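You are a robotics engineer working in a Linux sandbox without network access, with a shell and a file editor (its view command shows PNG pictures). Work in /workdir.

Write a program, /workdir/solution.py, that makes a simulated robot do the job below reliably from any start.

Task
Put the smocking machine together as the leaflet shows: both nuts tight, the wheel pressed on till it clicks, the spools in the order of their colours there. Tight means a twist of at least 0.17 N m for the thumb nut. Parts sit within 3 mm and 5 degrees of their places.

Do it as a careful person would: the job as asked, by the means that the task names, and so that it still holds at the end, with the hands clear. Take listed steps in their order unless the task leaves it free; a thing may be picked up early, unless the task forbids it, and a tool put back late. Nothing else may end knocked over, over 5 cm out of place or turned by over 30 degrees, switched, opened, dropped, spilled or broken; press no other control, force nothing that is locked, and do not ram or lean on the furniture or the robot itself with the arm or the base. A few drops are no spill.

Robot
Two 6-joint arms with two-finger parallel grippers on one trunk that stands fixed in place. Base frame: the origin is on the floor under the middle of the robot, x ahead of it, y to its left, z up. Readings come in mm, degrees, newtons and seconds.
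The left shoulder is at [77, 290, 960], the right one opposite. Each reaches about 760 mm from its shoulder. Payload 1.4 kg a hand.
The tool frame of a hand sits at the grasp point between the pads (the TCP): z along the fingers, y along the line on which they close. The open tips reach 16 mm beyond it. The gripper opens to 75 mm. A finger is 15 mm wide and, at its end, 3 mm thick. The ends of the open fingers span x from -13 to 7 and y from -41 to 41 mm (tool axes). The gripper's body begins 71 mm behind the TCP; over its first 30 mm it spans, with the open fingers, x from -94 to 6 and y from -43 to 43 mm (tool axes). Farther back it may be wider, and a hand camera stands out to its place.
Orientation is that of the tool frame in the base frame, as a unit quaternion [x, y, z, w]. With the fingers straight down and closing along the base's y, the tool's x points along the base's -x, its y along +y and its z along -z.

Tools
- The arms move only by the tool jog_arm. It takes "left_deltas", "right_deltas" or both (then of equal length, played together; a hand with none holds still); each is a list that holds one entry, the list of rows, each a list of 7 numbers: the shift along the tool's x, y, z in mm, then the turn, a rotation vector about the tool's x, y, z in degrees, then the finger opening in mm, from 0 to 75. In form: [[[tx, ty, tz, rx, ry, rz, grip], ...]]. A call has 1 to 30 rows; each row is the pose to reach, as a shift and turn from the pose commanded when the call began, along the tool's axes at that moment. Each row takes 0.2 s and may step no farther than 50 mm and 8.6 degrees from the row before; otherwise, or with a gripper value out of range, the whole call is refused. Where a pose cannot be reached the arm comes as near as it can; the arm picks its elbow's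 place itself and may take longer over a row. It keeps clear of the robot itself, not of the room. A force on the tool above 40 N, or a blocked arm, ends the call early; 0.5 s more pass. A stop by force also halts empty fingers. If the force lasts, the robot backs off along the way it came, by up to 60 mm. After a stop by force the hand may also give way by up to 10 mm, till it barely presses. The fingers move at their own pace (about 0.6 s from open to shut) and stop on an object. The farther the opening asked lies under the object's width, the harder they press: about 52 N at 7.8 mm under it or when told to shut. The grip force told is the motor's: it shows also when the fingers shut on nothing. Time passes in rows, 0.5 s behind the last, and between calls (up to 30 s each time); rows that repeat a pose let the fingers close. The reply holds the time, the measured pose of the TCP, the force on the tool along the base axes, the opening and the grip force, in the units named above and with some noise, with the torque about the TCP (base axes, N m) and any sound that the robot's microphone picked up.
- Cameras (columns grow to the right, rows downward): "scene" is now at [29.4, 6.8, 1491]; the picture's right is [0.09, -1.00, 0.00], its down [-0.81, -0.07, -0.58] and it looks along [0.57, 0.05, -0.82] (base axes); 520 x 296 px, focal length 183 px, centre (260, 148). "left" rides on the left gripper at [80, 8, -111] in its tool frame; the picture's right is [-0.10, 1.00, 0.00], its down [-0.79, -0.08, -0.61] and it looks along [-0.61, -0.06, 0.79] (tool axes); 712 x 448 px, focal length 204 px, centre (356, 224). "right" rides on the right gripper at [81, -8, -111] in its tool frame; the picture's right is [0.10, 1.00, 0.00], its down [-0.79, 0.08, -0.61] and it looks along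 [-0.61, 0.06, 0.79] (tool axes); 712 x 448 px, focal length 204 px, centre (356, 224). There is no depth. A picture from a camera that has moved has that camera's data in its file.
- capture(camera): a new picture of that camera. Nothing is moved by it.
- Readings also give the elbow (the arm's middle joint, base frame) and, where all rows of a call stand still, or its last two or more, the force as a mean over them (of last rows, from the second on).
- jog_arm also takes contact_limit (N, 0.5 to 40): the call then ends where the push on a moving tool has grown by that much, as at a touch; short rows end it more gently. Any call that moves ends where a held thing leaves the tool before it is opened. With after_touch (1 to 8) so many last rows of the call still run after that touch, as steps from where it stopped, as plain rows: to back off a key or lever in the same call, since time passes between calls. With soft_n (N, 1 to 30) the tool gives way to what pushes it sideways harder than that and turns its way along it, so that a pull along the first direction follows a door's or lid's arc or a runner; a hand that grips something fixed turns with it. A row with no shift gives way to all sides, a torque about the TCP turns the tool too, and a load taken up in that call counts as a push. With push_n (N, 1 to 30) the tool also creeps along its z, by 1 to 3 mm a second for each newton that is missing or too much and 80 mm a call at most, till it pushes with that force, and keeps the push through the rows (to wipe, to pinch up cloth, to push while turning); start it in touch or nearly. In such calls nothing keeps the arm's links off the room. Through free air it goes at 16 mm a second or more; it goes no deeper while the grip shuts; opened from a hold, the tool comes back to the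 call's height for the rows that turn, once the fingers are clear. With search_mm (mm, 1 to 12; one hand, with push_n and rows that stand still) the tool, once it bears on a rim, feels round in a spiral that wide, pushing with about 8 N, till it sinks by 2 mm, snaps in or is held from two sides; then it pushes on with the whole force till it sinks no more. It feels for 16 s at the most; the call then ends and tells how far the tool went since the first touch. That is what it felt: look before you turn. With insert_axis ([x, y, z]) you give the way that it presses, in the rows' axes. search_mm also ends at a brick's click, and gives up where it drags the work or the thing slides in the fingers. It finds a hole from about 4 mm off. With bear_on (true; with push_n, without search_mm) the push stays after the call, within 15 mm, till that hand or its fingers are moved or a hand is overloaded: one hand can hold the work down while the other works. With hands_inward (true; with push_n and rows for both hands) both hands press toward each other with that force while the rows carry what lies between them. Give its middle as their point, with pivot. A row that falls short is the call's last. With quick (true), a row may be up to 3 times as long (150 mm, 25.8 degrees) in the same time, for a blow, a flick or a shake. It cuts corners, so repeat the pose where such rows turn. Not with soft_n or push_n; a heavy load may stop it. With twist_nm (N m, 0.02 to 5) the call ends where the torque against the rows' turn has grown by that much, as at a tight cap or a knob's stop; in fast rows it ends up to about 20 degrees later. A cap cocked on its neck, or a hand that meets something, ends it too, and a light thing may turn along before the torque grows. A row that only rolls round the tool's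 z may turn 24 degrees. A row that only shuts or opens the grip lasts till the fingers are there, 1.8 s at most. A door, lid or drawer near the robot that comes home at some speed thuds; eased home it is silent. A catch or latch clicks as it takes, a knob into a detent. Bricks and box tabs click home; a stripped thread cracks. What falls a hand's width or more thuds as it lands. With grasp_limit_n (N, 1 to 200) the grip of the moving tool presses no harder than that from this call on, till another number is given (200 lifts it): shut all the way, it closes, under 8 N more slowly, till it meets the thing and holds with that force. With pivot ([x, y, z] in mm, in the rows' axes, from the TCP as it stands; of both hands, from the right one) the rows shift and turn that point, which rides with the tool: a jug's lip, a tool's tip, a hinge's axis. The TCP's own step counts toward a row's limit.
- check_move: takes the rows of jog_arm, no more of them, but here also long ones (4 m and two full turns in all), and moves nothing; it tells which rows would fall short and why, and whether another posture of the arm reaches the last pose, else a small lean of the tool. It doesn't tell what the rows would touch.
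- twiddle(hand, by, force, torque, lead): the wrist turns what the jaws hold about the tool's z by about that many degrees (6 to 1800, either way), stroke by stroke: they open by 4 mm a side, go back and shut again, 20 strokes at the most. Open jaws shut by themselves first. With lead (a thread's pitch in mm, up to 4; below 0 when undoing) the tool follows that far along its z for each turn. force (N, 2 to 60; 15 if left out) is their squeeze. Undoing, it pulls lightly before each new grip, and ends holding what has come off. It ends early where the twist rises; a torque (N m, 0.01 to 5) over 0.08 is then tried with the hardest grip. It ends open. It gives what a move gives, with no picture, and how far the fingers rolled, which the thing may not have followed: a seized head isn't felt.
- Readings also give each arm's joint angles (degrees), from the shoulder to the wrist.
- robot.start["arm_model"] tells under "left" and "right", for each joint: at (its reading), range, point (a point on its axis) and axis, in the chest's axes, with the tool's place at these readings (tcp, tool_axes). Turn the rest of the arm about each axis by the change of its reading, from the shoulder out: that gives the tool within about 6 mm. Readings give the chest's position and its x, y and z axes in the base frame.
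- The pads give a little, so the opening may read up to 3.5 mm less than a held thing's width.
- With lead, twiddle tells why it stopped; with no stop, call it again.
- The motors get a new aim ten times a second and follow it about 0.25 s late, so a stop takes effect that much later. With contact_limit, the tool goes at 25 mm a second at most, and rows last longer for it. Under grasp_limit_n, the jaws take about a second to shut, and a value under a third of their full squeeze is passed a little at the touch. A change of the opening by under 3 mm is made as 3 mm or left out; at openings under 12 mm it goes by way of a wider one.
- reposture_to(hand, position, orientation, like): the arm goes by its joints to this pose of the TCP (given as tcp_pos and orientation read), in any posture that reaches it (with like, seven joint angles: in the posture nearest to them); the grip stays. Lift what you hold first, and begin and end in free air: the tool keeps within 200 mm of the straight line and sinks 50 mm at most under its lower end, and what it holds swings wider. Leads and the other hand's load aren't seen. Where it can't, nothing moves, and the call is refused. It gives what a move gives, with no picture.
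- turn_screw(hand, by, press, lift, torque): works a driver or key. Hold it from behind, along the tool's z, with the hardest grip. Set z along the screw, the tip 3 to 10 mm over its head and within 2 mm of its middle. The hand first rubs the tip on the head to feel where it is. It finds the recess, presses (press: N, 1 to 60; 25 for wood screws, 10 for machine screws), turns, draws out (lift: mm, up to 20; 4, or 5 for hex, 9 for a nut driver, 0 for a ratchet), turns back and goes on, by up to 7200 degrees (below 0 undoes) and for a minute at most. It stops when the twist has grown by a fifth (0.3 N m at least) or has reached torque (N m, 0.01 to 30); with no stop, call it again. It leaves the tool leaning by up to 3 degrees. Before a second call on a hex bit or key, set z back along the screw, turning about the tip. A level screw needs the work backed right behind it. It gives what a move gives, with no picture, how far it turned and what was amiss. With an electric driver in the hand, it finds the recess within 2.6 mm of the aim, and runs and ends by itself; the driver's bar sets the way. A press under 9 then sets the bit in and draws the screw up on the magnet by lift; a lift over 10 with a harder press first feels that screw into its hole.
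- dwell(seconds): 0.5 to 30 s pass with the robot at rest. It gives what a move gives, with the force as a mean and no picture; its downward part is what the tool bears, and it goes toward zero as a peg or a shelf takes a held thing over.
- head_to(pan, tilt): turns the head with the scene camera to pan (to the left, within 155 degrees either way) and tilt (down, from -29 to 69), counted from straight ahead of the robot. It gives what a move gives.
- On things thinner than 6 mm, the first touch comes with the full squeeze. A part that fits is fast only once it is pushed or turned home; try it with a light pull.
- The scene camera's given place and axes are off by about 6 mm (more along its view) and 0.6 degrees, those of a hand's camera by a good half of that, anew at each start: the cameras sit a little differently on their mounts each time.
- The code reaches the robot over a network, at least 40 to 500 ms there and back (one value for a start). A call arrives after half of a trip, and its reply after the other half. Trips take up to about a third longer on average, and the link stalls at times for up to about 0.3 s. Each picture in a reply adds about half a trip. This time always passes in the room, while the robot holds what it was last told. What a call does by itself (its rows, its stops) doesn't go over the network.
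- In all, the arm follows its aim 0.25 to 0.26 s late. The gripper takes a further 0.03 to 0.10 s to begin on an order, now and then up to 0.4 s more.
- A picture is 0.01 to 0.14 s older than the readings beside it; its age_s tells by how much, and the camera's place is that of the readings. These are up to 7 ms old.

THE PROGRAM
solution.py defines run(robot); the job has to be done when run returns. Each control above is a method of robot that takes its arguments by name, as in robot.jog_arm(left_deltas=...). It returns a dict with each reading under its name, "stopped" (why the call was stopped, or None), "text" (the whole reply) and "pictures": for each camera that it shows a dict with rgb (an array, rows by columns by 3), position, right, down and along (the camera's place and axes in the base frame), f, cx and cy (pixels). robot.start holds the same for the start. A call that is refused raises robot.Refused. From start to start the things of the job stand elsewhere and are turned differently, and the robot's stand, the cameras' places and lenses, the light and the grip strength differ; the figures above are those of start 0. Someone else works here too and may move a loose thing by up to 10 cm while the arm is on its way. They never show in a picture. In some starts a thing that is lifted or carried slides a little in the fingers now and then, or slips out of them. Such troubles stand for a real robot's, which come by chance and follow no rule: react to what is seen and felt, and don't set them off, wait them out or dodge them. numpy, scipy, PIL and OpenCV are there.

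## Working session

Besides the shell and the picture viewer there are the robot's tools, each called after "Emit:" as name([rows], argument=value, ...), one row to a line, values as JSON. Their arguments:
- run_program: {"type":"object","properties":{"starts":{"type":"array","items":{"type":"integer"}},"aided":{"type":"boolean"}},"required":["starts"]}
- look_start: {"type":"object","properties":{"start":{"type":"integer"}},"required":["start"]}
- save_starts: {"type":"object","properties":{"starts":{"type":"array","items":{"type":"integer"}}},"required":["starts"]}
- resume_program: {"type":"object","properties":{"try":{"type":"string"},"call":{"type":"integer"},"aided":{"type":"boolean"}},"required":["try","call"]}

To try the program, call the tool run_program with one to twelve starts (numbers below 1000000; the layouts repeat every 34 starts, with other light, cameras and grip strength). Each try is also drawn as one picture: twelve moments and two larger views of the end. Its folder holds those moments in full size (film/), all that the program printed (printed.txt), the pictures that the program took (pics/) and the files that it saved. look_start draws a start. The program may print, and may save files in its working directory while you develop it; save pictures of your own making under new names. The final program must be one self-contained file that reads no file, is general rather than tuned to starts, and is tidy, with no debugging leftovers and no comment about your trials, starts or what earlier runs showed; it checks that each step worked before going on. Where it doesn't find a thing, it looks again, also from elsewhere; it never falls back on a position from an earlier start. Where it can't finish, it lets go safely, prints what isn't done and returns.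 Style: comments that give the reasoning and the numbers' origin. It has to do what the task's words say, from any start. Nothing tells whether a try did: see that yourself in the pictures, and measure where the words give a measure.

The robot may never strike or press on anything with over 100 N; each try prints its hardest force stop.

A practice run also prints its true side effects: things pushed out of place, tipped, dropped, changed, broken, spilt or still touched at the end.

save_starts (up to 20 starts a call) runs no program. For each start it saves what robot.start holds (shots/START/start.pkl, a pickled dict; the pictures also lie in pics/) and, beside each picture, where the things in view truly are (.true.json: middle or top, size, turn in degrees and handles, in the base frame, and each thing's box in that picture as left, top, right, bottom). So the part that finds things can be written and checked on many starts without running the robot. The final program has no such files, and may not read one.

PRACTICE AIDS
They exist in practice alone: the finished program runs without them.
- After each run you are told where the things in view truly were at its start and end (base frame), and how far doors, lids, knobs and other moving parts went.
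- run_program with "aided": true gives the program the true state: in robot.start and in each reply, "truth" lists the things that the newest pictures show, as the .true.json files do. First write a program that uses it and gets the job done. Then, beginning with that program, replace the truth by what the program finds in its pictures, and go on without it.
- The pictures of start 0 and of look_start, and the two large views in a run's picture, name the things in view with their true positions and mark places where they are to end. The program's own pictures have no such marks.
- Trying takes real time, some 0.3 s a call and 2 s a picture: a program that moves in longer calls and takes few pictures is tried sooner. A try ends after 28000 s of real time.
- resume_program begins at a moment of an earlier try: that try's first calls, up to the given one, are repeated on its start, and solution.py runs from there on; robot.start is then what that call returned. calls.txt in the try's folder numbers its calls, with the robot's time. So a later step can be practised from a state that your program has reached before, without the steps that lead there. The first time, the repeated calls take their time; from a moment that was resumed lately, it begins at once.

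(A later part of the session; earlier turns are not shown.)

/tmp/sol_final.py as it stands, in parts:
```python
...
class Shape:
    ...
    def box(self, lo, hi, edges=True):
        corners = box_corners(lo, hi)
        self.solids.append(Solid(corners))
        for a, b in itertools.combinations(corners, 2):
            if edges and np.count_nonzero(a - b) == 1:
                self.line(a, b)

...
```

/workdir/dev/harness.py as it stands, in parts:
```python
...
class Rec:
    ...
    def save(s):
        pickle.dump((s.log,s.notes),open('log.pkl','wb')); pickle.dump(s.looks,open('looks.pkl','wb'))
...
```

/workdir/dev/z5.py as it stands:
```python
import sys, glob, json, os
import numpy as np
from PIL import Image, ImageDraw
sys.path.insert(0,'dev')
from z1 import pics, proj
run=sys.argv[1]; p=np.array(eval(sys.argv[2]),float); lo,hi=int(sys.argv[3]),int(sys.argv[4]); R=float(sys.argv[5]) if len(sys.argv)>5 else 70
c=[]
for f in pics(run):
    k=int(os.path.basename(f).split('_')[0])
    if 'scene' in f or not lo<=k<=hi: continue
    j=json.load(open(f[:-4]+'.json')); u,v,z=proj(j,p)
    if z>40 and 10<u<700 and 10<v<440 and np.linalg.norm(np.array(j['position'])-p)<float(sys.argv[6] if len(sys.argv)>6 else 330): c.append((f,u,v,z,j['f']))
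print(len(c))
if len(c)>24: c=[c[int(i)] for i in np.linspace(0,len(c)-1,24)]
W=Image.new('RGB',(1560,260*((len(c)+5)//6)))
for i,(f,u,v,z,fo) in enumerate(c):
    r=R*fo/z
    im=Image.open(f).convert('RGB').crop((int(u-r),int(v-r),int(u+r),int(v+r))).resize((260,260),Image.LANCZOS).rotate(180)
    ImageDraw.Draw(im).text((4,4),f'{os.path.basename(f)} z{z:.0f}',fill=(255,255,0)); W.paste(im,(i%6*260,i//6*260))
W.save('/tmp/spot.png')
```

View /tmp/spot.png

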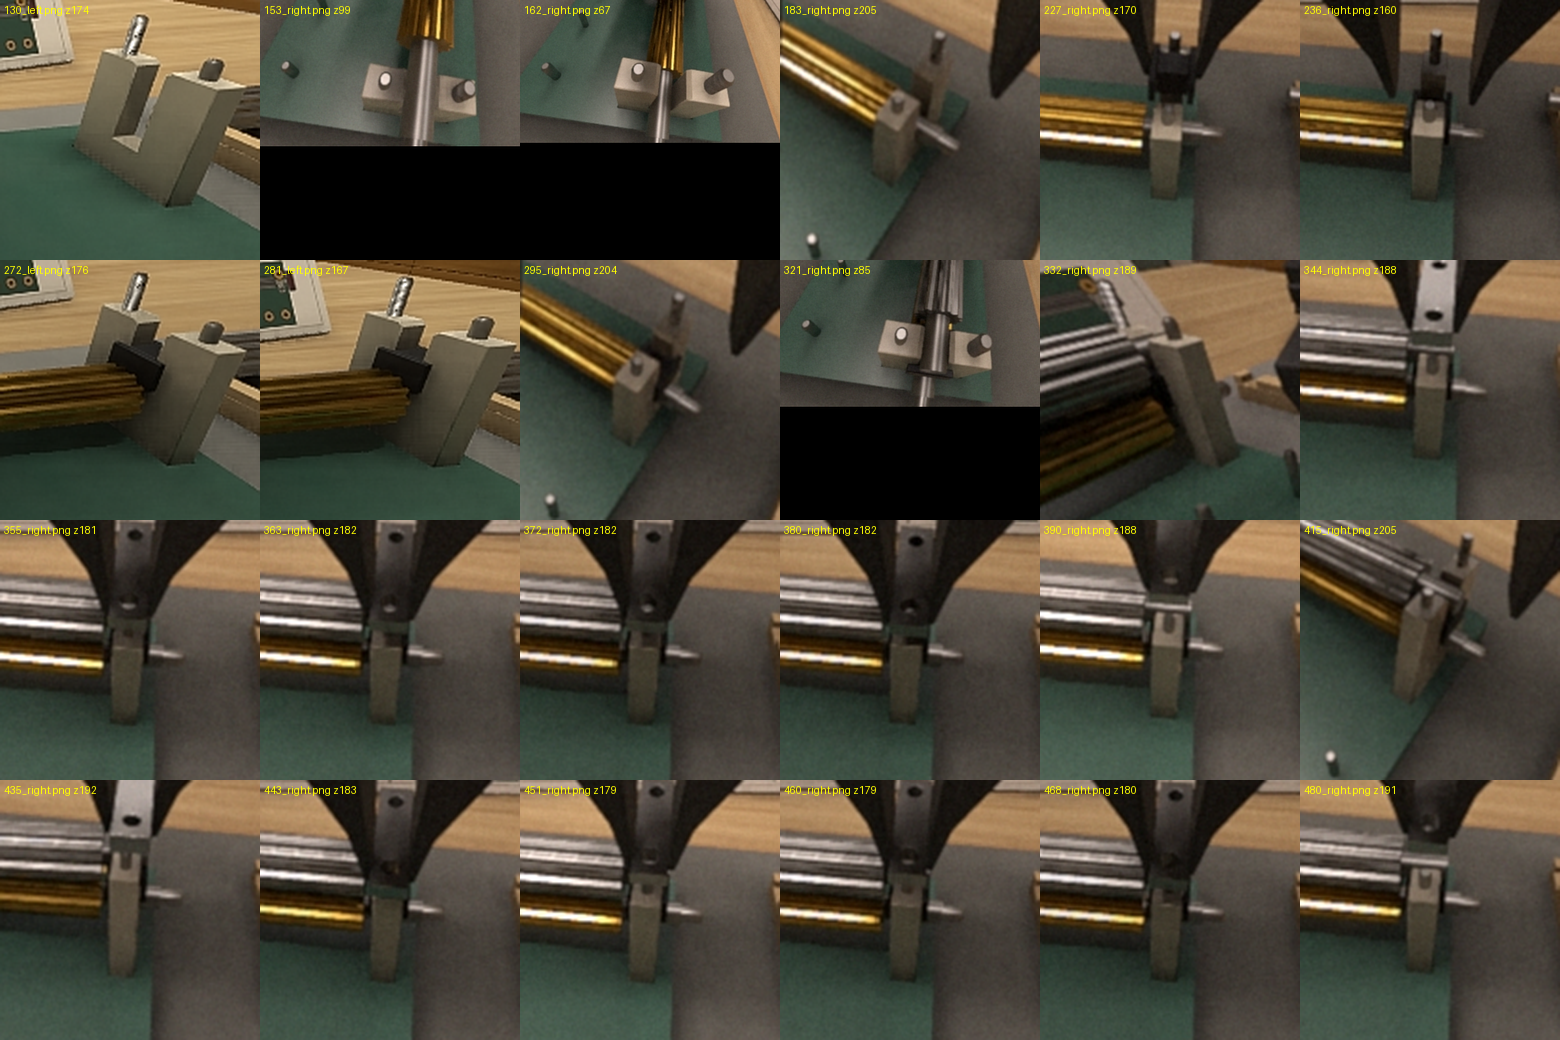

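```bash
cd /workdir; python dev/z5.py runs/040_start374 "(535,-185,822)" 340 392 42 260; awk '$1>=270 && $1<=360 {printf "%s:%s:%s ", $1,$2,substr($4,1,1)}' runs/040_start374/calls.txt; echo; ls runs/040_start374/pics/*.png | xargs -n1 basename | sort -n | sed -n 130,185p | tr '\n' ' '; cat src/j_carry.py
```

```text
24
270:605.5:c 271:612.2:j 272:617.7:j 273:623.3:j 274:628.7:j 275:628.9:c 276:631.5:j 277:631.7:c 278:634.1:j 279:634.3:c 280:636.4:j 281:636.5:c 282:637.1:c 283:639.1:j 284:642.3:j 285:642.5:c 286:645.6:j 287:651.2:j 288:656.9:j 289:657.1:c 290:659.2:j 291:659.4:c 292:661.6:j 293:663.1:j 294:664.5:j 295:664.7:c 296:666.5:j 297:668.4:j 298:668.6:c 299:674.5:j 300:679.4:j 301:679.6:c 302:682.2:j 303:682.4:c 304:687.8:j 305:688.0:c 306:690.2:j 307:690.3:c 308:695.6:j 309:695.8:c 310:697.8:j 311:697.9:c 312:702.9:j 313:703.0:c 314:705.2:j 315:705.4:c 316:710.4:j 317:710.6:c 318:712.9:j 319:713.0:c 320:718.0:j 321:718.2:c 322:720.5:j 323:720.6:c 324:725.7:j 325:725.9:c 326:728.0:j 327:728.2:c 328:733.1:j 329:733.3:c 330:735.5:j 331:735.7:c 332:740.7:j 333:740.9:c 334:743.1:j 335:743.2:c 336:748.1:j 337:748.3:c 338:750.7:j 339:750.8:c 340:755.9:j 341:756.0:c 342:759.2:j 343:761.2:j 344:761.3:c 345:764.1:j 346:764.2:c 347:769.7:j 348:769.9:c 349:772.5:j 350:774.2:j 351:774.4:c 352:781.8:j 353:782.9:j 354:784.7:j 355:790.8:j 356:791.0:c 357:793.8:j 358:795.3:j 359:797.8:j 360:798.0:c 
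359_right.png 361_right.png 363_right.png 365_right.png 368_right.png 370_right.png 372_right.png 374_right.png 376_right.png 378_right.png 380_right.png 382_right.png 384_right.png 387_right.png 390_right.png 392_right.png 395_right.png 400_right.png 404_right.png 408_left.png 410_left.png 413_right.png 415_right.png 417_right.png 419_right.png 421_right.png 423_right.png 425_right.png 430_right.png 433_right.png 435_right.png 437_right.png 439_right.png 441_right.png 443_right.png 445_right.png 447_right.png 449_right.png 451_right.png 454_right.png 456_right.png 458_right.png 460_right.png 462_right.png 464_right.png 466_right.png 468_right.png 470_right.png 472_right.png 474_right.png 476_right.png 480_right.png 482_right.png 487_right.png 491_right.png 494_left.png from i_plan import *
# ----------------------------------------------------------------------------
# Taking, holding and leaving a part
# ----------------------------------------------------------------------------

GLIMPSE = 50  # pixels of a part's edges that are too few to tell anything


def sight(arm, thing, doubt=3.0):
    """Looks at a part that lies still, and corrects its place, unless the robot's beam hides it. Returns the view."""
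    view, others = arm.look(), arm.world.bodies(but=thing)
    if view.located and thing.fitted and thing.kind in ROLLERS:  # one close view of its flutes tells less than is known
        return view
    spreads = (5, 3.5, 2.5, 1.5, 1, 0.8) if doubt > 1.5 else (2, 1.4, 1, 0.8)
    starts = [thing.T]
    if thing.kind is NUT and not thing.fitted and doubt > 1.5:  # only its collar tells which way up it is; glare may have hidden that
        starts.append(thing.T @ pose(Z * 4.9 * (1 - thing.T[2, 2] ** 2), rot(X, 180)))
    fits = [fit_thing([view], thing.kind.shape, T, T, resting_belief(thing.leaning or thing.fitted, doubt), others, spreads) for T in starts]
    fit = fits[-1] if fits[-1].share > fits[0].share + 0.06 else fits[0]
    if len(fits) > 1: trace("  flip", "%.2f %.2f" % (fits[0].share, fits[1].share))  # DEV
    trace("sight", thing.kind.name, "%.2f %d" % (fit.share, fit.found), gap(fit.T, thing.T), arm.robot.true(thing.kind, fit.T))  # DEV
    arm.robot.show(view, [(thing.kind.shape, fit.T)], others)  # DEV
    # A part that has just been seen may now lie in the hand's shadow, and wood hardly shows on the bare table.
    least = 0.45 if doubt > 1.5 and arm.world.level(thing.T[None, :3, 3])[0] > TABLE else 0.3
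    if not view.located or fit.share < least and fit.visible > GLIMPSE:
        thing.lost = not thing.fitted
        raise Trouble("the %s is not where it was" % thing.kind.name)
    if fit.visible > GLIMPSE:
        thing.T = fit.T
    return view


def between_pads(grasp, planned):
    """The pose in the tool frame that shut pads give to a part at `grasp`: they centre it and turn it flat to
    them. `planned` is the tool's pose in the part's frame, which tells the faces that they meet."""
    middle = apply(grasp @ planned, TIP_MIDDLE)
    grasp = turned(grasp, middle, swing(grasp[:3, :3] @ planned[:3, 1], Y))
    return shifted(grasp, -Y * middle[1])


def slack(tool, T, level, upright, turn):
    """The information matrix of the pose T of a part between the pads: at the fingertips it may have shifted by
    `level` and `upright` mm and turned by `turn` degrees, but only in the pads' plane."""
    lever = np.eye(6)
    lever[:3, 3:] = np.radians(np.cross(apply(tool, TIP_MIDDLE - 3 * Z) - T[:3, 3], np.eye(3)))
    return lever.T @ (belief((level, level, upright), turn) + belief((1e3, 0.15, 1e3), (0.2, 1e3, 0.2), tool)) @ lever


def past(tool, thing, more):
    """The tool drawn up, square to the line on which the fingers close, until their tips are `more` over the part."""
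    above = apply(thing.T, thing.kind.corners)[:, 2].max() - apply(tool, TIP_MIDDLE)[2]
    return shifted(tool, unit(Z - tool[:3, 1] * tool[2, 1]) * (above + more))


def free_opening(relief, tool, width, least, most):
    """The widest opening, `least` to `most` mm over that width, to which the fingers sweep with room to spare."""
    room = least
    while room + 4 <= min(most, FULL_OPENING - width) and all(HAND_CLOUD.clearance(relief, tool, width + room + more) >= 0 for more in (3, 7)):
        room += 4
    return min(width + room, FULL_OPENING)


def take(arm, thing, move):
    """Goes to the part, looks at it from just above, grips it, and notes how it lies in the hand."""
    kind, world, relief = thing.kind, arm.world, arm.world.relief(but=thing)
    planned, width = move.approach, kind.widths[move.grasp]
    thing.T = move.taken
    thing.missed.append((thing.T @ planned, 10.0))  # until it has worked
    opening = free_opening(relief, thing.T @ planned, width, move.room, 20)
    arm.travel(arm.joints(past(thing.T @ planned, thing, HOVER)).clip(*JOINT_RANGE.T), opening)
    view = sight(arm, thing)
    if norm(gap(thing.T, move.taken) / [5, 5, 5, 30, 30, 30]) > 1 or check_loose([view], world):
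        thing.missed[-1] = move.taken @ planned, 2.0  # seldom the grasp's fault, unless it happens again and again
        raise Trouble("things have moved about the %s" % kind.name)
    arm.slide(past(thing.T @ planned, thing, 4))
    arm.settle(past(thing.T @ planned, thing, 4), 2.8)
    sight(arm, thing, 1.0)
    arm.slide(thing.T @ planned, 5.0)
    arm.settle(thing.T @ planned, 1.0)
    # While the part stands on its support, that fixes its distance from the camera better than its size does.
    tool = sight(arm, thing, 1.0).T @ inv(arm.mount)
    arm.set_fingers(0.0, grasp_limit_n=200)
    trace("  width", arm.width, width, arm.force)  # DEV
    if not -4.5 < arm.width - width < 1.5:  # the pads give by up to 3.5 mm
        arm.set_fingers(opening)
        thing.lost = not thing.fitted
        raise Trouble("the fingers did not get hold of the %s" % kind.name)
    thing.missed.pop()
    arm.thing, arm.hold, arm.held_width, arm.load, thing.held = thing, move.grasp, arm.width, kind.weight, True
    arm.gripped = arm.grasp = between_pads(inv(tool) @ thing.T, kind.grasps[move.grasp])


def lift(arm):
    """Draws the held part straight up until it is clear of what it stood in."""
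    cloud = apply(arm.tool() @ arm.grasp, arm.thing.kind.cloud)
    arm.escape(shifted(arm.tool(), Z * (6 - min(arm.world.relief().clearance(cloud, 3), 0))))


def fit_slid(view, kind, tool, prior, others):
    """The best fit of a part that has turned between the pads, or slid down. That is by a few millimetres as a rule;
    lower poses, down to where the fingertips would lose it, count only if they account for more of the picture."""
    tips = apply(tool, TIP_MIDDLE)

    def fits(drop, likely):
        starts = [shifted(turned(prior, tips, rot(tool[:3, 1], turn)), -Z * drop) for turn in (0, -10, 10)]
        return [fit_thing([view], kind.shape, start, likely, slack(tool, likely, 0.8, 4, 8), others) for start in starts]

    near = max((fit for drop in (0, 3.5, 7) for fit in fits(drop, prior)), key=lambda fit: fit.share)
    drops = np.arange(10.5, apply(prior, kind.corners)[:, 2].max() - tips[2], 3.5) if near.share < 0.65 else ()
    far = [fit for drop in drops for fit in fits(drop, shifted(prior, -Z * drop)) if fit.found > 1.1 * near.found]
    return max([near] + far, key=lambda fit: fit.share)


def check_hold(arm, free=True, margin=0.12):
    """Looks at the held part, and returns its pose as seen and the view. In free air it may have slid down or turned
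    between the pads. One view tells little of distance, so that is believed only if it fits better by 0.12, or by the
    given margin for a slide of over 2.5 mm."""
    kind, view = arm.thing.kind, arm.look()
    tool, others = view.T @ inv(arm.mount), arm.world.bodies()
    prior = tool @ arm.gripped
    fit = fit_thing([view], kind.shape, prior, prior, slack(tool, prior, 0.3, 0.4, 0.4), others, (1.5, 1, 0.8))
    note = "%.2f %d" % (fit.share, fit.found); arm.robot.held(arm, view, free)  # DEV
    free = free and fit.visible > GLIMPSE
    if free and fit.share < 0.87 - margin:
        slid = fit_slid(view, kind, tool, prior, others)
        note += " alt %.2f %d %s" % (slid.share, slid.found, gap(slid.T, prior).round(1))  # DEV
        margin = margin if norm(gap(slid.T, prior)[:3]) > 2.5 else 0.12
        if slid.share > max(fit.share + margin, 0.55) and slid.found > fit.found + 125 * margin:
            fit, arm.gripped = slid, inv(tool) @ slid.T
            note += " SLID"  # DEV
    trace("  hold", note, gap(fit.T, prior).round(1), arm.width, arm.force, arm.robot.true(kind, fit.T))  # DEV
    arm.robot.show(view, [(kind.shape, fit.T)] + arm.world.machine(), [], fit.T)  # DEV
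    if free and fit.share < 0.25 or abs(arm.width - arm.held_width) > 3:
        raise Trouble("the %s does not sit in the fingers as it should" % kind.name)
    arm.grasp = inv(tool) @ fit.T
    return fit.T, view


def push(arm, T, foot, force, radius=0.0, way=-Z):
    """Brings the held part to the pose T and bears on along `way` with `force`. Meanwhile the hand circles by `radius`
    and turns a little to and fro, so that the part's point `foot` finds its way."""
    tool = T @ inv(arm.grasp)
    at = apply(arm.grasp, foot)
    goal = arm.nearly(tool, at)
    count = 2 + int(norm(gap(tool, arm.tool())[:3]) / 4)
    aims = arm.commands(np.linspace(arm.q, goal, count + 1)[1:])[0]
    press = arm.give(goal, way * force, at=at)
    aims.append(aims[-1] + press / 2)
    slopes, centre = arm.slopes(goal, at), arm.neutral(goal) + press
    for k in range(1, 14) if radius else []:
        step = radius * np.r_[rot(way, 60 * k) @ np.roll(way, 1), way * np.sin(k * np.pi / 2) / 4]
        aims.append(centre + np.linalg.solve(slopes, step * min(k / 4, 1, (14 - k) / 4)))
    arm.send(aims + [centre] * 2)


def release(arm):
    """Lets go of the held part while still bearing on it, and draws the fingers up past it."""
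    thing, tool = arm.thing, arm.tool()
    opening = free_opening(arm.world.relief(), tool, arm.width, RELEASE_ROOM + 1, 16)
    if not thing.fitted:
        thing.T = tool @ arm.grasp
    thing.held, thing.leaning, arm.thing, arm.load = False, False, None, 0.0
    arm.set_fingers(opening)
    arm.escape(past(tool, thing, 10), 5.0)


def put_down(arm, T):
    """Sets the held part down at the pose T, or as near over it as the fingers get, and sees where it has come to rest."""
    thing = arm.thing
    arm.travel(arm.joints(shifted(T, Z * 10) @ inv(arm.grasp)).clip(*JOINT_RANGE.T))
    try:
        check_hold(arm)
    except Trouble:
        if arm.width < 3:  # if it is only held askew, it has to be put down all the more
            raise
    room = HAND_CLOUD.clearance(arm.world.relief(), T @ inv(arm.grasp), arm.width)
    if arm.force[2] < 20:
        push(arm, shifted(T, Z * np.clip(-room - 1, 0, 6)), 0 * Z, 2.0)
    else:  # more than friction can feign: it sits lower in the fingers than is seen, and is down already
        arm.send(arm.ease())
    release(arm)
    thing.T = pose((*thing.T[:2, 3], T[2, 3]), T[:3, :3])
    sight(arm, thing)


def lower(arm):
    """The last resort: lowers the held part onto whatever is under it, and lets go. It may not stay there."""
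    thing = arm.thing
    cloud = apply(arm.tool() @ arm.grasp, thing.kind.cloud)
    try:
        arm.escape(shifted(arm.tool(), -Z * max(arm.world.relief().clearance(cloud, 0), 0)))
    except Trouble as trouble:
        print("the %s gets no lower: %s" % (thing.kind.name, trouble))
    thing.lost = True
    release(arm)
```

View /tmp/spot.png

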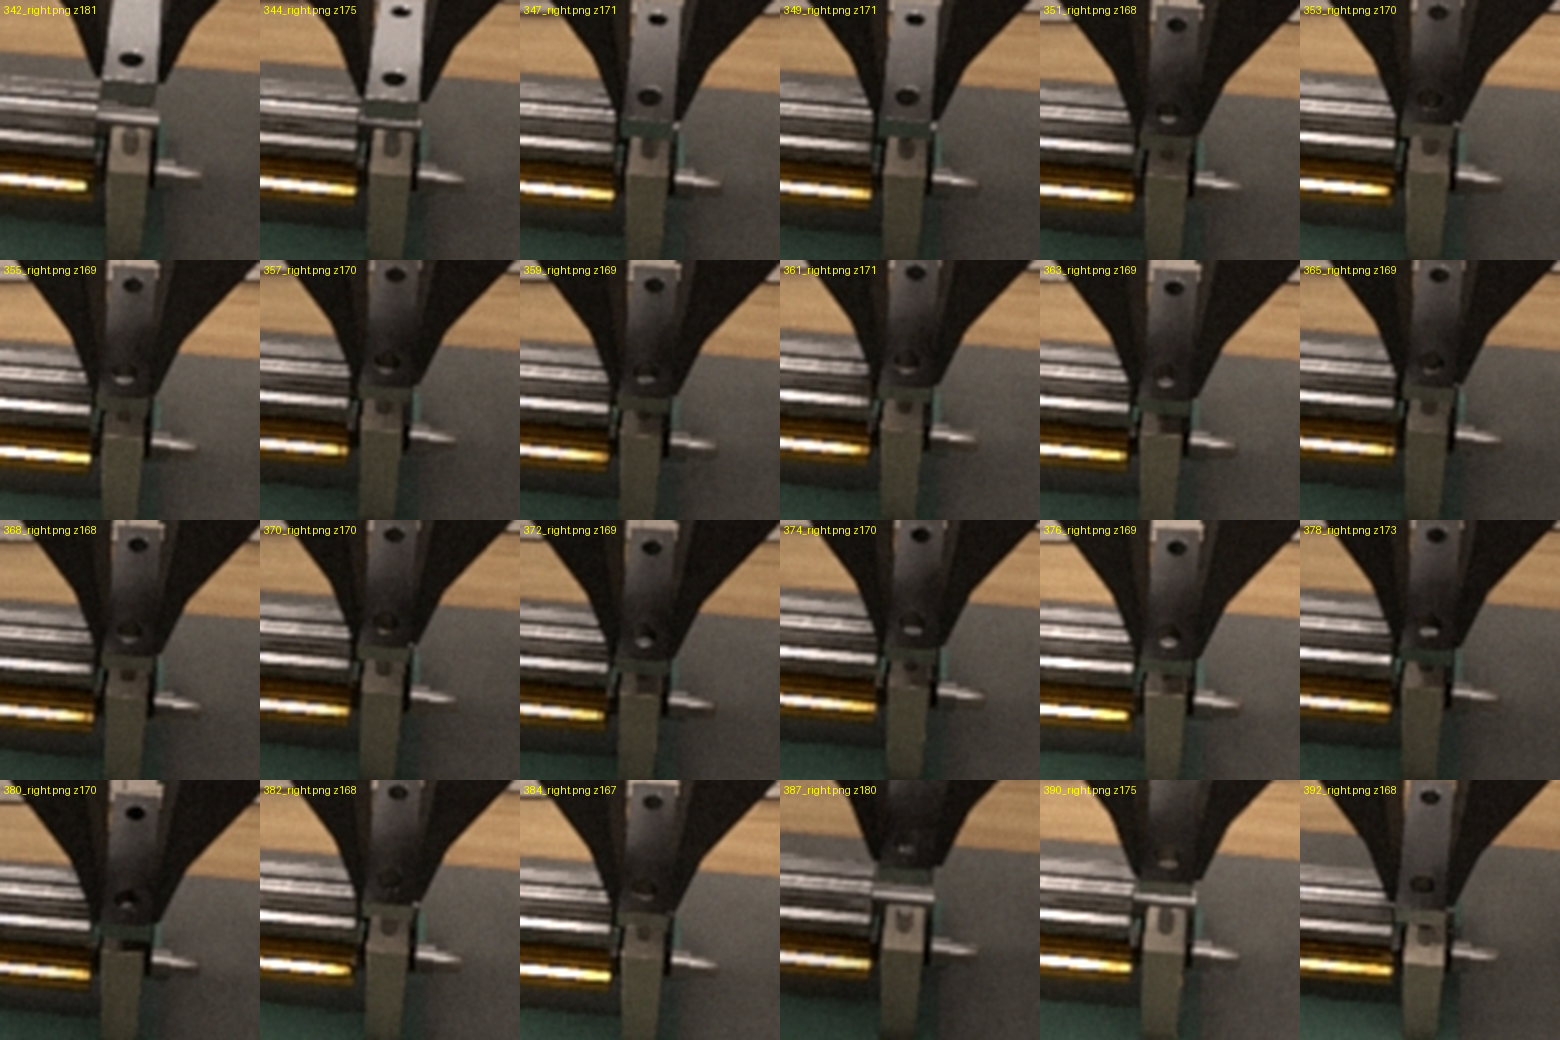

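```bash
cd /workdir; cat > dev/z6.py <<'E'
import sys, glob, json, os
import numpy as np
from PIL import Image, ImageDraw
run=sys.argv[1]; box=eval(sys.argv[2]); ks=[int(k) for k in sys.argv[3:]]
w=260; h=int(w*(box[3]-box[1])/(box[2]-box[0]))
W=Image.new('RGB',(w*6,h*((len(ks)+5)//6)))
for i,k in enumerate(ks):
    f=glob.glob(f'{run}/pics/{k:03d}_*.png')[0]
    im=Image.open(f).convert('RGB').crop(box).point(lambda v:int(255*(v/255)**0.7)).resize((w,h),Image.LANCZOS).rotate(180)
    ImageDraw.Draw(im).text((4,4),os.path.basename(f),fill=(255,255,0)); W.paste(im,(i%6*w,i//6*h))
W.save('/tmp/spot.png')
E
python dev/z6.py runs/040_start374 "(310,130,410,280)" 342 344 347 349 351 353 384 387 390 392 395 400 430 433 435 437 439 441; ls runs/040_start374/pics/*.png | xargs -n1 basename | sort -n | sed -n 112,131p | tr '\n' ' '
```

```text
315_right.png 317_right.png 319_right.png 321_right.png 322_right.png 325_right.png 330_right.png 332_right.png 336_right.png 339_right.png 342_right.png 344_right.png 347_right.png 349_right.png 351_right.png 353_right.png 355_right.png 357_right.png 359_right.png 361_right.png 
```

View /tmp/spot.png

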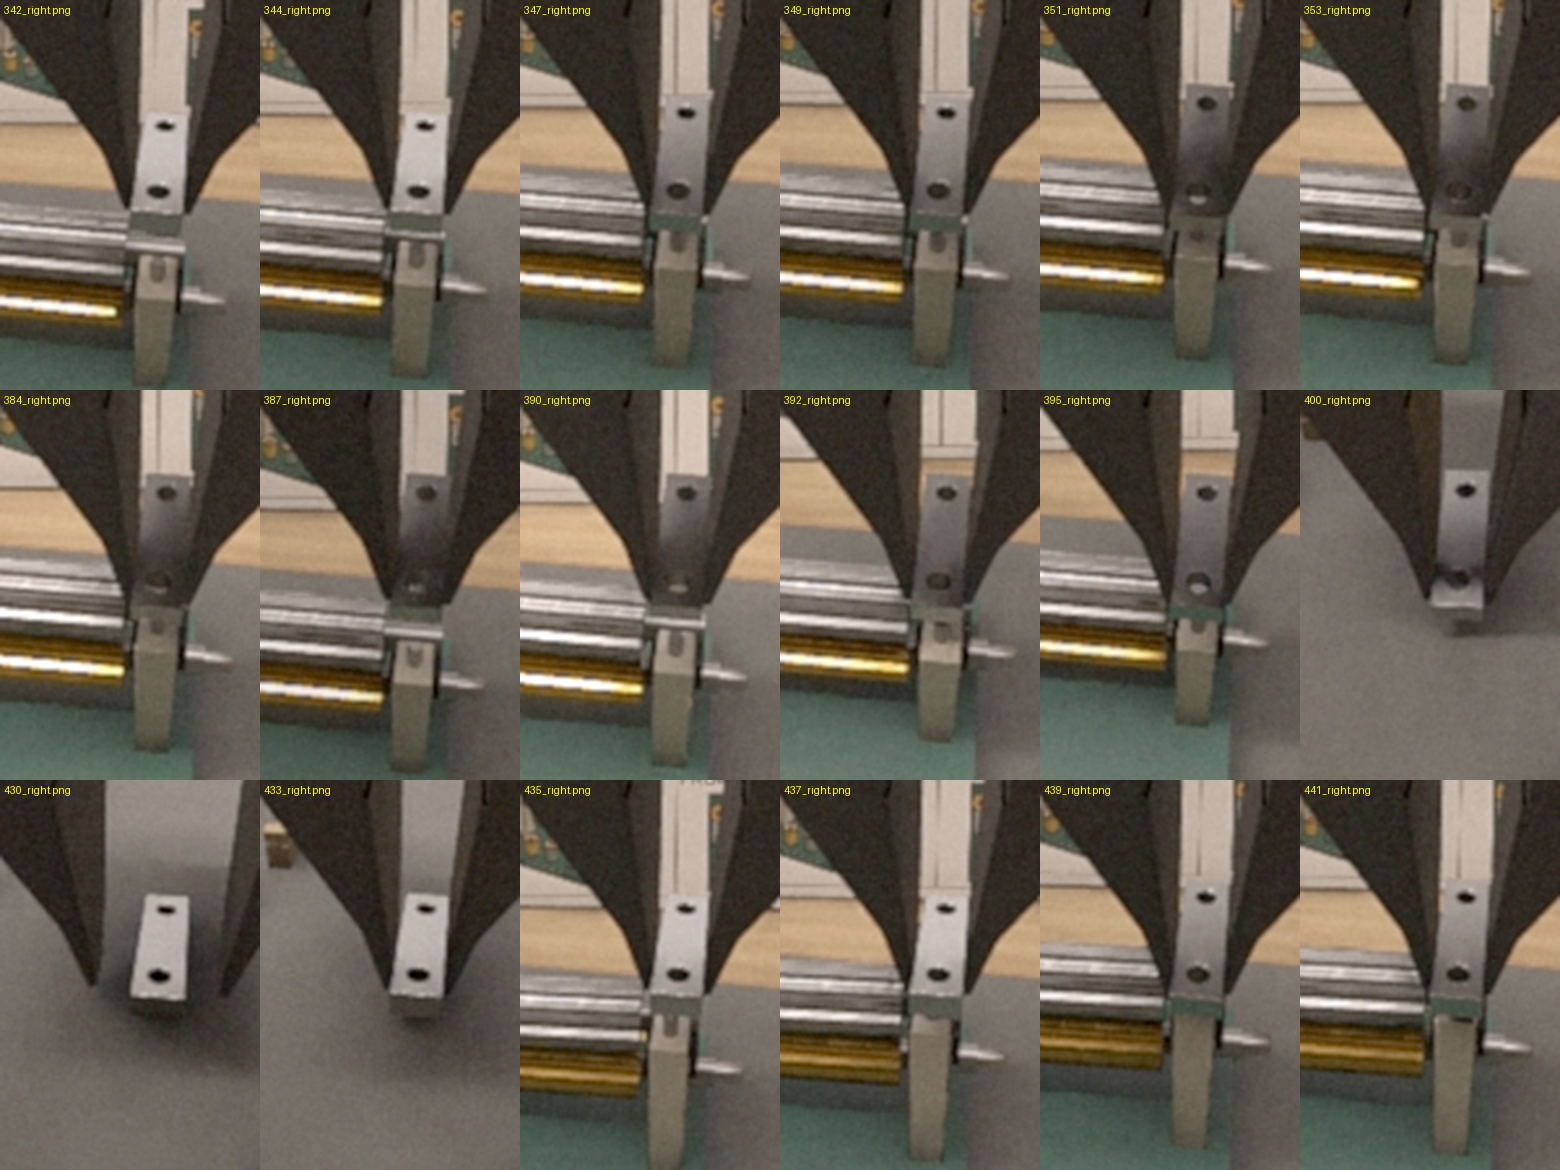

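```bash
cd /workdir; cat src/d_parts.py | sed -n 1,175p
```

```text
from c_shape import *
# ----------------------------------------------------------------------------
# The kit, as measured in close pictures. All places are in the board's frame: its origin is under the middle of
# the machine's base, x runs away from the robot, y to the left, and z is the height over the floor
# ----------------------------------------------------------------------------

TABLE, MAT, BASE = 740.0, 749.1, 765.0  # heights of the three surfaces
BOARD = np.array([[-190.0, -400.0], [130.0, 400.0]])
SLOT_X, SLOT_Y = 25.0, 85.0  # middles of the base's two slots
PIN_X, PIN_Y, PIN_TOP = -47.0, (80.0, 40.0, 0.0, -40.0, -80.0), 787.0  # the spools' pins, from the left
CHEEK_FOOT = 753.0  # height of a seated cheek's bottom
CHEEK_HEIGHT, CHEEK_SLOT, STUD_X, STUD_TOP = 67.0, 28.0, 16.5, 84.5  # in the cheek's own frame
JOURNAL, SHOULDER = 6.0, 99.0  # a roller's bearing radius, and where the drive roller steps down for the wheel
PITCH = 1.0  # of the studs' thread, as a nut is seen to sink
DARK = 0.8  # of the rollers' and the blocks' edges, a fifth is black on black
LYING = rot(X, 90)  # lays a round part's axis (its z) along -y


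def slot(shape, x, y, top):
    """A slot for a cheek."""
    shape.rectangle(x - 25.5, x + 25.5, y - 6.4, y + 6.4, top)
    shape.box((x - 25.5, y - 6.4, top - 1), (x + 25.5, y + 6.4, top - 0.5), edges=False)


def board_shape():
    s = Shape(2.5)
    s.box((*BOARD[0], TABLE), (*BOARD[1], MAT), edges=False)
    s.rectangle(-185.1, 124.9, -395.1, 395.1, MAT)
    s.box((10, 180, MAT), (90, 320, 760.9))  # the cheeks' rack
    s.box((-155, -340, MAT), (-95.2, -300, 758.9))  # the wheel's stand
    for side in (1, -1):
        slot(s, 50, 250 + side * 35, 760.9)
        s.box((-13.5, side * 83 - 255, MAT), (83.5, side * 83 - 245, 767))  # the rollers' cradle
    s.pitch = 1.0
    for y in PIN_Y:
        s.rod((-130, 200 + 1.25 * y, 0), Z, 1.9, MAT, 761.2, (False, True))  # pegs for spare spools
    return s


def base_shape():
    s = Shape(2.5)
    s.box((-70, -100, MAT), (70, 100, BASE))
    for side in (1, -1):
        slot(s, SLOT_X, side * SLOT_Y, BASE)
    s.pitch = 1.0
    for y in PIN_Y:
        s.rod((PIN_X, y, 0), Z, 2.4, BASE, PIN_TOP, (False, True))
    return s


def leaflet_shape():
    """The leaflet on its easel. The origin is under the middle of its lower edge, at the table's height."""
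    s = Shape(4.0)
    s.loop(on_leaflet([(-210, 0), (210, 0), (210, 300), (-210, 300)]))
    s.pitch = 1.5
    s.line(*on_leaflet([(-76, 33), (-6, 11.5)]))  # the base in the drawing of the finished machine
    s.line(*on_leaflet([(-6, 11.5), (15, 29.5)]))
    s.solids.append(Solid(np.vstack([on_leaflet([(-210, 300), (210, 300), (-210, 0), (210, 0)]), box_corners((0, -210, 0), (193, 210, 1))])))
    return s


def on_leaflet(places):
    """Points of the leaflet, given in mm to the right and up from the middle of its lower edge. It leans by 30 degrees."""
    return np.asarray(places, float) @ [-Y, rot(Y, 30) @ Z] + Z * 5.4


def cheek_shape():
    s, top, low = Shape(), CHEEK_HEIGHT - 0.2, CHEEK_SLOT - 0.2
    s.prism([(-24.8, 0), (24.8, 0), (24.8, top), (6.4, top), (6.4, low), (-6.4, low), (-6.4, top), (-24.8, top)], -5.9, 5.9)
    for x0, x1, z in ((-24.8, -6.4, top), (6.4, 24.8, top), (-24.8, 24.8, low)):
        s.box((x0, -5.9, 0), (x1, 5.9, z), edges=False)
    s.rod((STUD_X, 0, 0), Z, 2.9, top, STUD_TOP)
    s.rod((-STUD_X, 0, 0), Z, 2.65, top, 74.7)
    return s


def roller_shape(drive):
    s = Shape(1.5, DARK)
    s.rod(0 * Z, Z, 12.65, -73, 73)
    s.rod(0 * Z, Z, 5.9, -94, -73, (True, False))
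    s.rod(0 * Z, Z, 5.9, 73, SHOULDER if drive else 94, (False, True))
    if drive:
        s.rod(0 * Z, Z, 3.8, SHOULDER, 112.3, (False, True))
    return s


def block_shape():
    s = Shape(0.7, DARK)
    s.box((-10.9, 7, -7), (10.9, 9.4, 7))
    s.box((-10.9, -9.4, -7), (10.9, -7, 7))
    s.box((-5.8, -7, -7), (5.8, 7, 7))
    return s


def strap_shape():
    s = Shape(0.7)
    s.box((-24.85, -7.2, -4.35), (24.85, 7.2, 4.35))
    for x, z in itertools.product((STUD_X, -STUD_X), (4.35, -4.35)):
        s.rim((x, 0, z), Z, 3.5)
    return s


def nut_shape():
    s = Shape(0.7)
    s.rod(0 * Z, Z, 12.3, -1.8, 6.7)
    s.rod(0 * Z, Z, 6.0, -6.7, -1.8, (True, False))
    for z in (6.7, -6.7):
        s.rim(z * Z, Z, 3.5)
    return s


def wheel_shape():
    s = Shape()
    s.rod(0 * Z, Z, 21.9, -7.1, 7.1)
    s.rim(-7.4 * Z, Z, 4.2)
    return s


def spool_shape():
    s = Shape(0.7)
    s.rod(0 * Z, Z, 11.1, -14.3, 14.3, (False, False))
    for z in (15, -15):
        s.rod(0 * Z, Z, 11.8, *sorted((z, z * 14.3 / 15)))
        s.rim(z * Z, Z, 3.5)
    return s


class Kind:
    """A sort of part.
    grips: closing axis, point between the pads, width, how far the tips may reach past that point (best first), cost,
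    and perhaps how far they may be set off sideways: tilted fingers then reach past it without meeting the mat;
    rests: the axes that point up when it lies still, the usual one first;
    flips: the axes about which half a turn leaves it the same, as any turn about z does for a round part;
    weight in N."""

    def __init__(self, name, shape, grips, rests, flips=(), round_part=False, weight=0.2):
        self.name, self.shape, self.round, self.weight = name, shape, round_part, weight
        self.rests = [swing(up, Z) for up in rests]
        self.flips = [np.eye(3)] + [rot(axis, 180) for axis in flips]
        spins = [rot(Z, a) for a in range(0, 360, 10)] if round_part else [np.eye(3)]
        self.alike = np.array([pose(R=flip @ spin) for flip in self.flips for spin in spins])
        self.corners, self.cloud = np.vstack([shape.corners() @ spin for spin in spins[:3]]), shape.cloud(3.0)
        grasps = []  # the tool's pose in the part's frame, coming from all round each closing axis
        for axis, point, width, depths, cost, *offsets in grips:
            for y, angle, depth, offset in itertools.product((axis, -axis), range(0, 360, 5), depths, offsets or [0]):
                z = rot(axis, angle) @ np.roll(axis, 1)
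                T = pose(point, np.c_[np.cross(y, z), y, z]) @ pose(X * offset + Z * depth - TIP_MIDDLE)
                grasps.append((T, width, cost + 0.25 * abs(depths[0] - depth)))
        self.grasps, self.widths, self.costs = map(np.array, zip(*grasps))
        Kind.known[name] = self  # DEV

    known = {}  # DEV
    def __reduce__(self): return (kind_named, (self.name,))  # DEV

    def resting(self, R, x, y, level):
        """Its pose when it is turned by R and its lowest point is at that level."""
        return pose((x, y, level - (self.corners @ R[2]).min()), R)

    def upright(self, T):
        """Whether at the pose T it lies the usual way up."""
        return ((T @ self.alike)[:, 2, :3] @ self.rests[0][2]).max() > 0.99


def kind_named(name): return Kind.known[name]  # DEV
TIP_MIDDLE = np.array([1.75, 0, 16])  # the middle of the fingers' end edge, in the tool frame
CHEEK = Kind("cheek", cheek_shape(), [(Y, (-14, 0, 52), 12.0, (10,), 0), (X, (0, 0, 55), 49.6, (6, 3, 0), 4)],
             (Z, Y, -Y, X, -X), weight=0.8)
DRIVE_ROLLER = Kind("drive roller", roller_shape(True), [(X, (0, 0, 0), 25.3, (9, 6, 4), 0)], (X,), (), True, 3.0)
TOP_ROLLER = Kind("top roller", roller_shape(False), [(X, (0, 0, 0), 25.3, (9, 6, 4), 0)], (X,), (X,), True, 3.0)
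# Blocks and straps go in right beside a roller's end, whose crest the fingers pass best if they hold them off the middle.
BLOCK = Kind("bearing block", block_shape(), [(Y, (0, 0, 0), 19.0, (3, 1, -1, -2, -3), 0), (Y, (5, 0, 0), 19.0, (2, 0, -1, -2), 0.5),
                                              (X, (0, 0, 0), 21.8, (3, 1, -1), 4), (Z, (0, 0, 0), 14.0, (3, 1, -1), 4)], (Z, X, Y), (X, Y, Z))
STRAP = Kind("top strap", strap_shape(), [(Y, (0, 0, 0), 14.5, (2, 0), 0), (Y, (15, 0, 0), 14.5, (2, 1, 0, -1), 0.5),
                                          (X, (0, 0, 0), 49.7, (2, 0), 4), (X, (0, 0, 0), 49.7, (2,), 4.2, 3.3, -3.3),
                                          (Z, (0, 0, 0), 8.7, (3, 1), 4)], (Z, Y), (X, Y, Z))
```

```bash
cd /workdir; sed -n 1,150p src/i_plan.py; cat dev/r9.py; cat dev/x_short.py
```

```text
from h_leaflet import *
# ----------------------------------------------------------------------------
# Choosing the arm and the grasp, and the stops on the way where one grasp does not serve both ends
# ----------------------------------------------------------------------------

# From the wrist's pitch joint to the fingertips. A push along this line does not bend the soft wrist.
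STIFF_LINE = unit([44, 0, 256])
HOVER = 12.0  # mm over a part from which it is looked at
LEEWAY = 1.5  # mm of the hand's margins that are given up as a last resort
PICK_ROOM, RELEASE_ROOM = 8.0, 5.0  # mm by which the fingers open past a part's width, at the least


class Station:
    """A pose in which a part is taken or left, and what each way of holding it there costs (inf: can't be done).
    way: the line along which it comes and goes; care: how much a stiff push along that line matters;
    askew: degrees by which the fingers turn the part round the upright as they shut; sides: the arms that may serve it;
    shunned: poses of the tool that have failed there, and their costs."""

    def __init__(self, kind, T, way=Z * 30, room=PICK_ROOM, care=1.0, leeway=LEEWAY, askew=0, sides=(1, -1), shunned=()):
        self.kind, self.T, self.way, self.room, self.care, self.leeway = kind, T, way, room, care, leeway
        self.sides, self.shunned = sides, shunned
        self.tools = (T @ kind.alike)[:, None] @ kind.grasps  # by likeness of the part and by grasp
        if askew:
            tips = apply(self.tools, [TIP_MIDDLE])[..., 0, :]
            self.tools = pose(R=rot(Z, askew)) @ self.tools
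            self.tools[..., :3, 3] += tips - apply(self.tools, [TIP_MIDDLE])[..., 0, :]
        self.costs, self.checked = None, False

    def rate(self, arms, relief):
        self.costs = np.full((len(arms), *self.tools.shape[:2]), np.inf)
        like, grasp = np.nonzero((self.tools[..., 2, 2] < -0.35) & (np.abs(self.tools[..., 2, 1]) < 0.55))
        tools = self.tools[like, grasp]
        clear = self.clearance(relief, tools, grasp, rough=True) >= -self.leeway
        like, grasp, tools = like[clear], grasp[clear], tools[clear]
        off_line = np.degrees(np.arccos(np.clip(-(tools[:, :3, :3] @ STIFF_LINE) @ unit(self.way), -1, 1)))
        cost = self.kind.costs[grasp] / 2 + self.care * (off_line / 40) ** 2 + 12 * tools[:, 2, 1] ** 2
        for T, more in self.shunned:  # alike: the fingers close along the same line, within 20 degrees and 20 mm
            cost += more * (np.abs(tools[:, :3, 1] @ T[:3, 1]) > 0.94) * (np.linalg.norm(tools[:, :3, 3] - T[:3, 3], axis=1) < 20)
        over = tools.copy()
        over[:, 2, 3] += self.rise(tools) + HOVER
        for costs, arm in zip(self.costs, arms):
            q = arm.joints(np.array([tools, shifted(tools, self.way), over]))
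            left = spare(q).min(0)
            # The straighter the elbow, the more the hand scatters toward and away from the shoulder.
            strain = cramp(left) + arm.blindness(tools, TIP_MIDDLE) + self.care * (np.maximum(70 - q[0, :, 2], 0) / 40) ** 2
            costs[like, grasp] = np.where((left > 2) & (arm.side in self.sides), cost + strain, np.inf)
        return self

    def rise(self, tools):
        """How far the fingertips have to rise to be level with the part's top."""
        return apply(self.T, self.kind.corners)[:, 2].max() - apply(tools, [TIP_MIDDLE])[..., 0, 2]

    def clearance(self, relief, tools, grasp, **options):
        """The fingers sweep from the part's width out to the opening that lets it in."""
        clearance = np.zeros(len(tools))
        for width in np.unique(self.kind.widths[grasp]):
            for some in np.array_split(np.flatnonzero(self.kind.widths[grasp] == width), len(tools) // 200 + 1):
                clearance[some] = np.min([HAND_CLOUD.clearance(relief, tools[some], width + more, **options)
                                          for more in np.linspace(0, self.room, int(self.room // 9) + 2)], axis=0)
        return clearance

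    def check(self, relief):
        """Strikes out what the rough check let through, and marks down what passes narrowly."""
        like, grasp = np.nonzero(np.isfinite(self.costs).any(0))
        tools = self.tools[like, grasp]
        for wider, cost in ((3, 0.7), (1, 1.8)):
            narrow = self.clearance(relief, tools, grasp, wider=wider) < 0
            like, grasp, tools = like[narrow], grasp[narrow], tools[narrow]
            self.costs[:, like, grasp] += cost
        clearance = self.clearance(relief, tools, grasp)
        self.costs[:, like, grasp] += np.select([clearance >= 0, clearance >= -self.leeway], [0, 13 - 4 * clearance], np.inf)
        self.checked = True
        return self


class Move:
    """One carry: the arm, the grasp's number, the part's pose (of its likenesses) at both ends, and the tool's pose
    in the part's frame and the fingers' least room before they shut."""

    def __init__(self, arms, start, end):
        total = start.costs.min(1) + end.costs.min(1)
        k, self.grasp = np.unravel_index(total.argmin(), total.shape)
        self.arm, self.cost, self.end = arms[k], total.min(), end
        first, last = (s.costs[k, :, self.grasp].argmin() for s in (start, end))
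        self.taken, self.left = start.T @ start.kind.alike[first], end.T @ end.kind.alike[last]
        self.approach, self.room = inv(self.taken) @ start.tools[first, self.grasp], start.room


def pick_station(thing, arms, relief):
    """The station at which a loose part is taken. Where no hand can come square to it, one may come askew and wider
    open; a light part follows the shutting fingers."""
    def station(**options):
        return Station(thing.kind, thing.T, shunned=thing.missed, **options).rate(arms, relief).check(relief)

    square = station()
    if square.costs.min() < 14 or thing.kind.weight > 0.5:
        return square
    others = [station(room=2 * PICK_ROOM, askew=angle) for angle in (-28, 28)] + [station(leeway=2 * LEEWAY)]
    return min([square] + others, key=lambda s: s.costs.min() + 10 * (s is not square))


def free_spots(radius, relief, arms, count):
    """Places on the mat with room all round a part of that radius: the best few for each arm, and for both."""
    x, y = np.meshgrid(np.arange(-170, 110, 10.0), np.arange(-380, 381, 10.0))
    spots = np.c_[x.ravel(), y.ravel(), np.full(x.size, MAT)]
    inside = ((spots[:, :2] > BOARD[0] + radius + 12) & (spots[:, :2] < BOARD[1] - radius - 12)).all(1)
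    distance = cv2.distanceTransform(np.uint8(relief.heights <= MAT + 1), cv2.DIST_L2, cv2.DIST_MASK_PRECISE)
    crowding = sum(distance[tuple(relief.cells(spots).T)] < radius + room + 0.5 for room in (8, 16, 25, 40, 60))
    spots, crowding = spots[inside & (crowding < 5)], crowding[inside & (crowding < 5)]
    # An arm has the widest choice of postures some 380 mm from its shoulder.
    reach = [np.abs(np.linalg.norm((spots - apply(arm.site, shoulder(arm.side)))[:, :2], axis=1) - 380) for arm in arms]
    return spots[sorted({k for r in reach + [np.max(reach, axis=0)] if len(r) for k in distinct(-r - 30 * crowding, spots, 60, count)})]


def stops(kind, relief, arms, count, leeway=0):
    """Stations at which a part may be put down on the way. It may be let go leaning a little, and drops flat."""
    if kind in ROLLERS:  # on the mat it would roll away
        yield Station(kind, dict(HOLDERS)[kind]).rate(arms, relief)
        return
    for rest in kind.rests:
        footprint = (kind.corners @ rest.T)[:, :2]
        middle = (footprint.min(0) + footprint.max(0)) / 2
        turns = 1 if kind.round and abs(rest[2, 2]) > 0.9 else 12 if len(kind.flips) > 1 else 24
        for spot, k in itertools.product(free_spots(int(np.linalg.norm(footprint - middle, axis=1).max()), relief, arms, count), range(turns)):
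            R = rot(Z, 15 * k)
            yield Station(kind, kind.resting(R @ rest, *spot - R @ np.r_[middle, 0]), care=1.5, leeway=leeway).rate(arms, relief)


def next_move(thing, goal, arms, relief):
    """The first carry of the cheapest series, of three at most, that brings the part to the goal station."""
    start = pick_station(thing, arms, relief)
    goal.rate(arms, relief).check(relief)
    direct, extra = Move(arms, start, goal), 9.0  # what one more carry costs
    if direct.cost < extra + 3:
        return direct
    between = list(stops(thing.kind, relief, arms, 1))
    while between:
        first, last = (s.costs.min(1).ravel() for s in (start, goal))
        costs = np.array([s.costs.min(1).ravel() for s in between])
        to, onward = (costs + first).min(1) + extra, (costs + last).min(1)
        second = (costs + onward[:, None]).min(0) + extra
        totals = np.array([to + onward, to + (costs + second).min(1)])
        hops, k = np.unravel_index(totals.argmin(), totals.shape)
        if totals.min() >= direct.cost:
            break
        series = [k, (costs + costs[k] + onward[:, None]).min(1).argmin()][:hops + 1]
        if all(between[n].checked for n in series):
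            move = Move(arms, start, between[k])
            move.cost = totals.min()
            return move
import glob,re,sys,collections
import numpy as np
rows=collections.defaultdict(list)
for f in sorted(sum((glob.glob('/workdir/runs/%s_start*/trace.txt'%b) for b in sys.argv[1:]),[])):
    kind=None; seq=[]
    for l in open(f):
        if l.startswith('====='):
            m=re.match(r'===== (retake )?([a-z ]+?) \[.*?\] (left|right)',l); kind=m.group(2); arm=m.group(3)
            m=re.search(r'to \[\s*(\S+)\s+(\S+)',l); side=('L' if float(m.group(2))>0 else 'R') if m else '?'
            seq=[]; rows[kind].append((f.split('/')[-2],arm,side,seq))
        elif l.startswith('  rim'):
            seq.append(l)
for k,v in rows.items():
    c=collections.defaultdict(list)
    for f,a,s,seq in v:
        if seq: c[a[0]+s].append(len(seq))
    print(k,{a:sorted(x) for a,x in c.items()} if k in('bearing block','top strap') else collections.Counter(sum(c.values(),[])))
_places=places
places=lambda:_places()[:8]
Job.check=lambda s:[]
```

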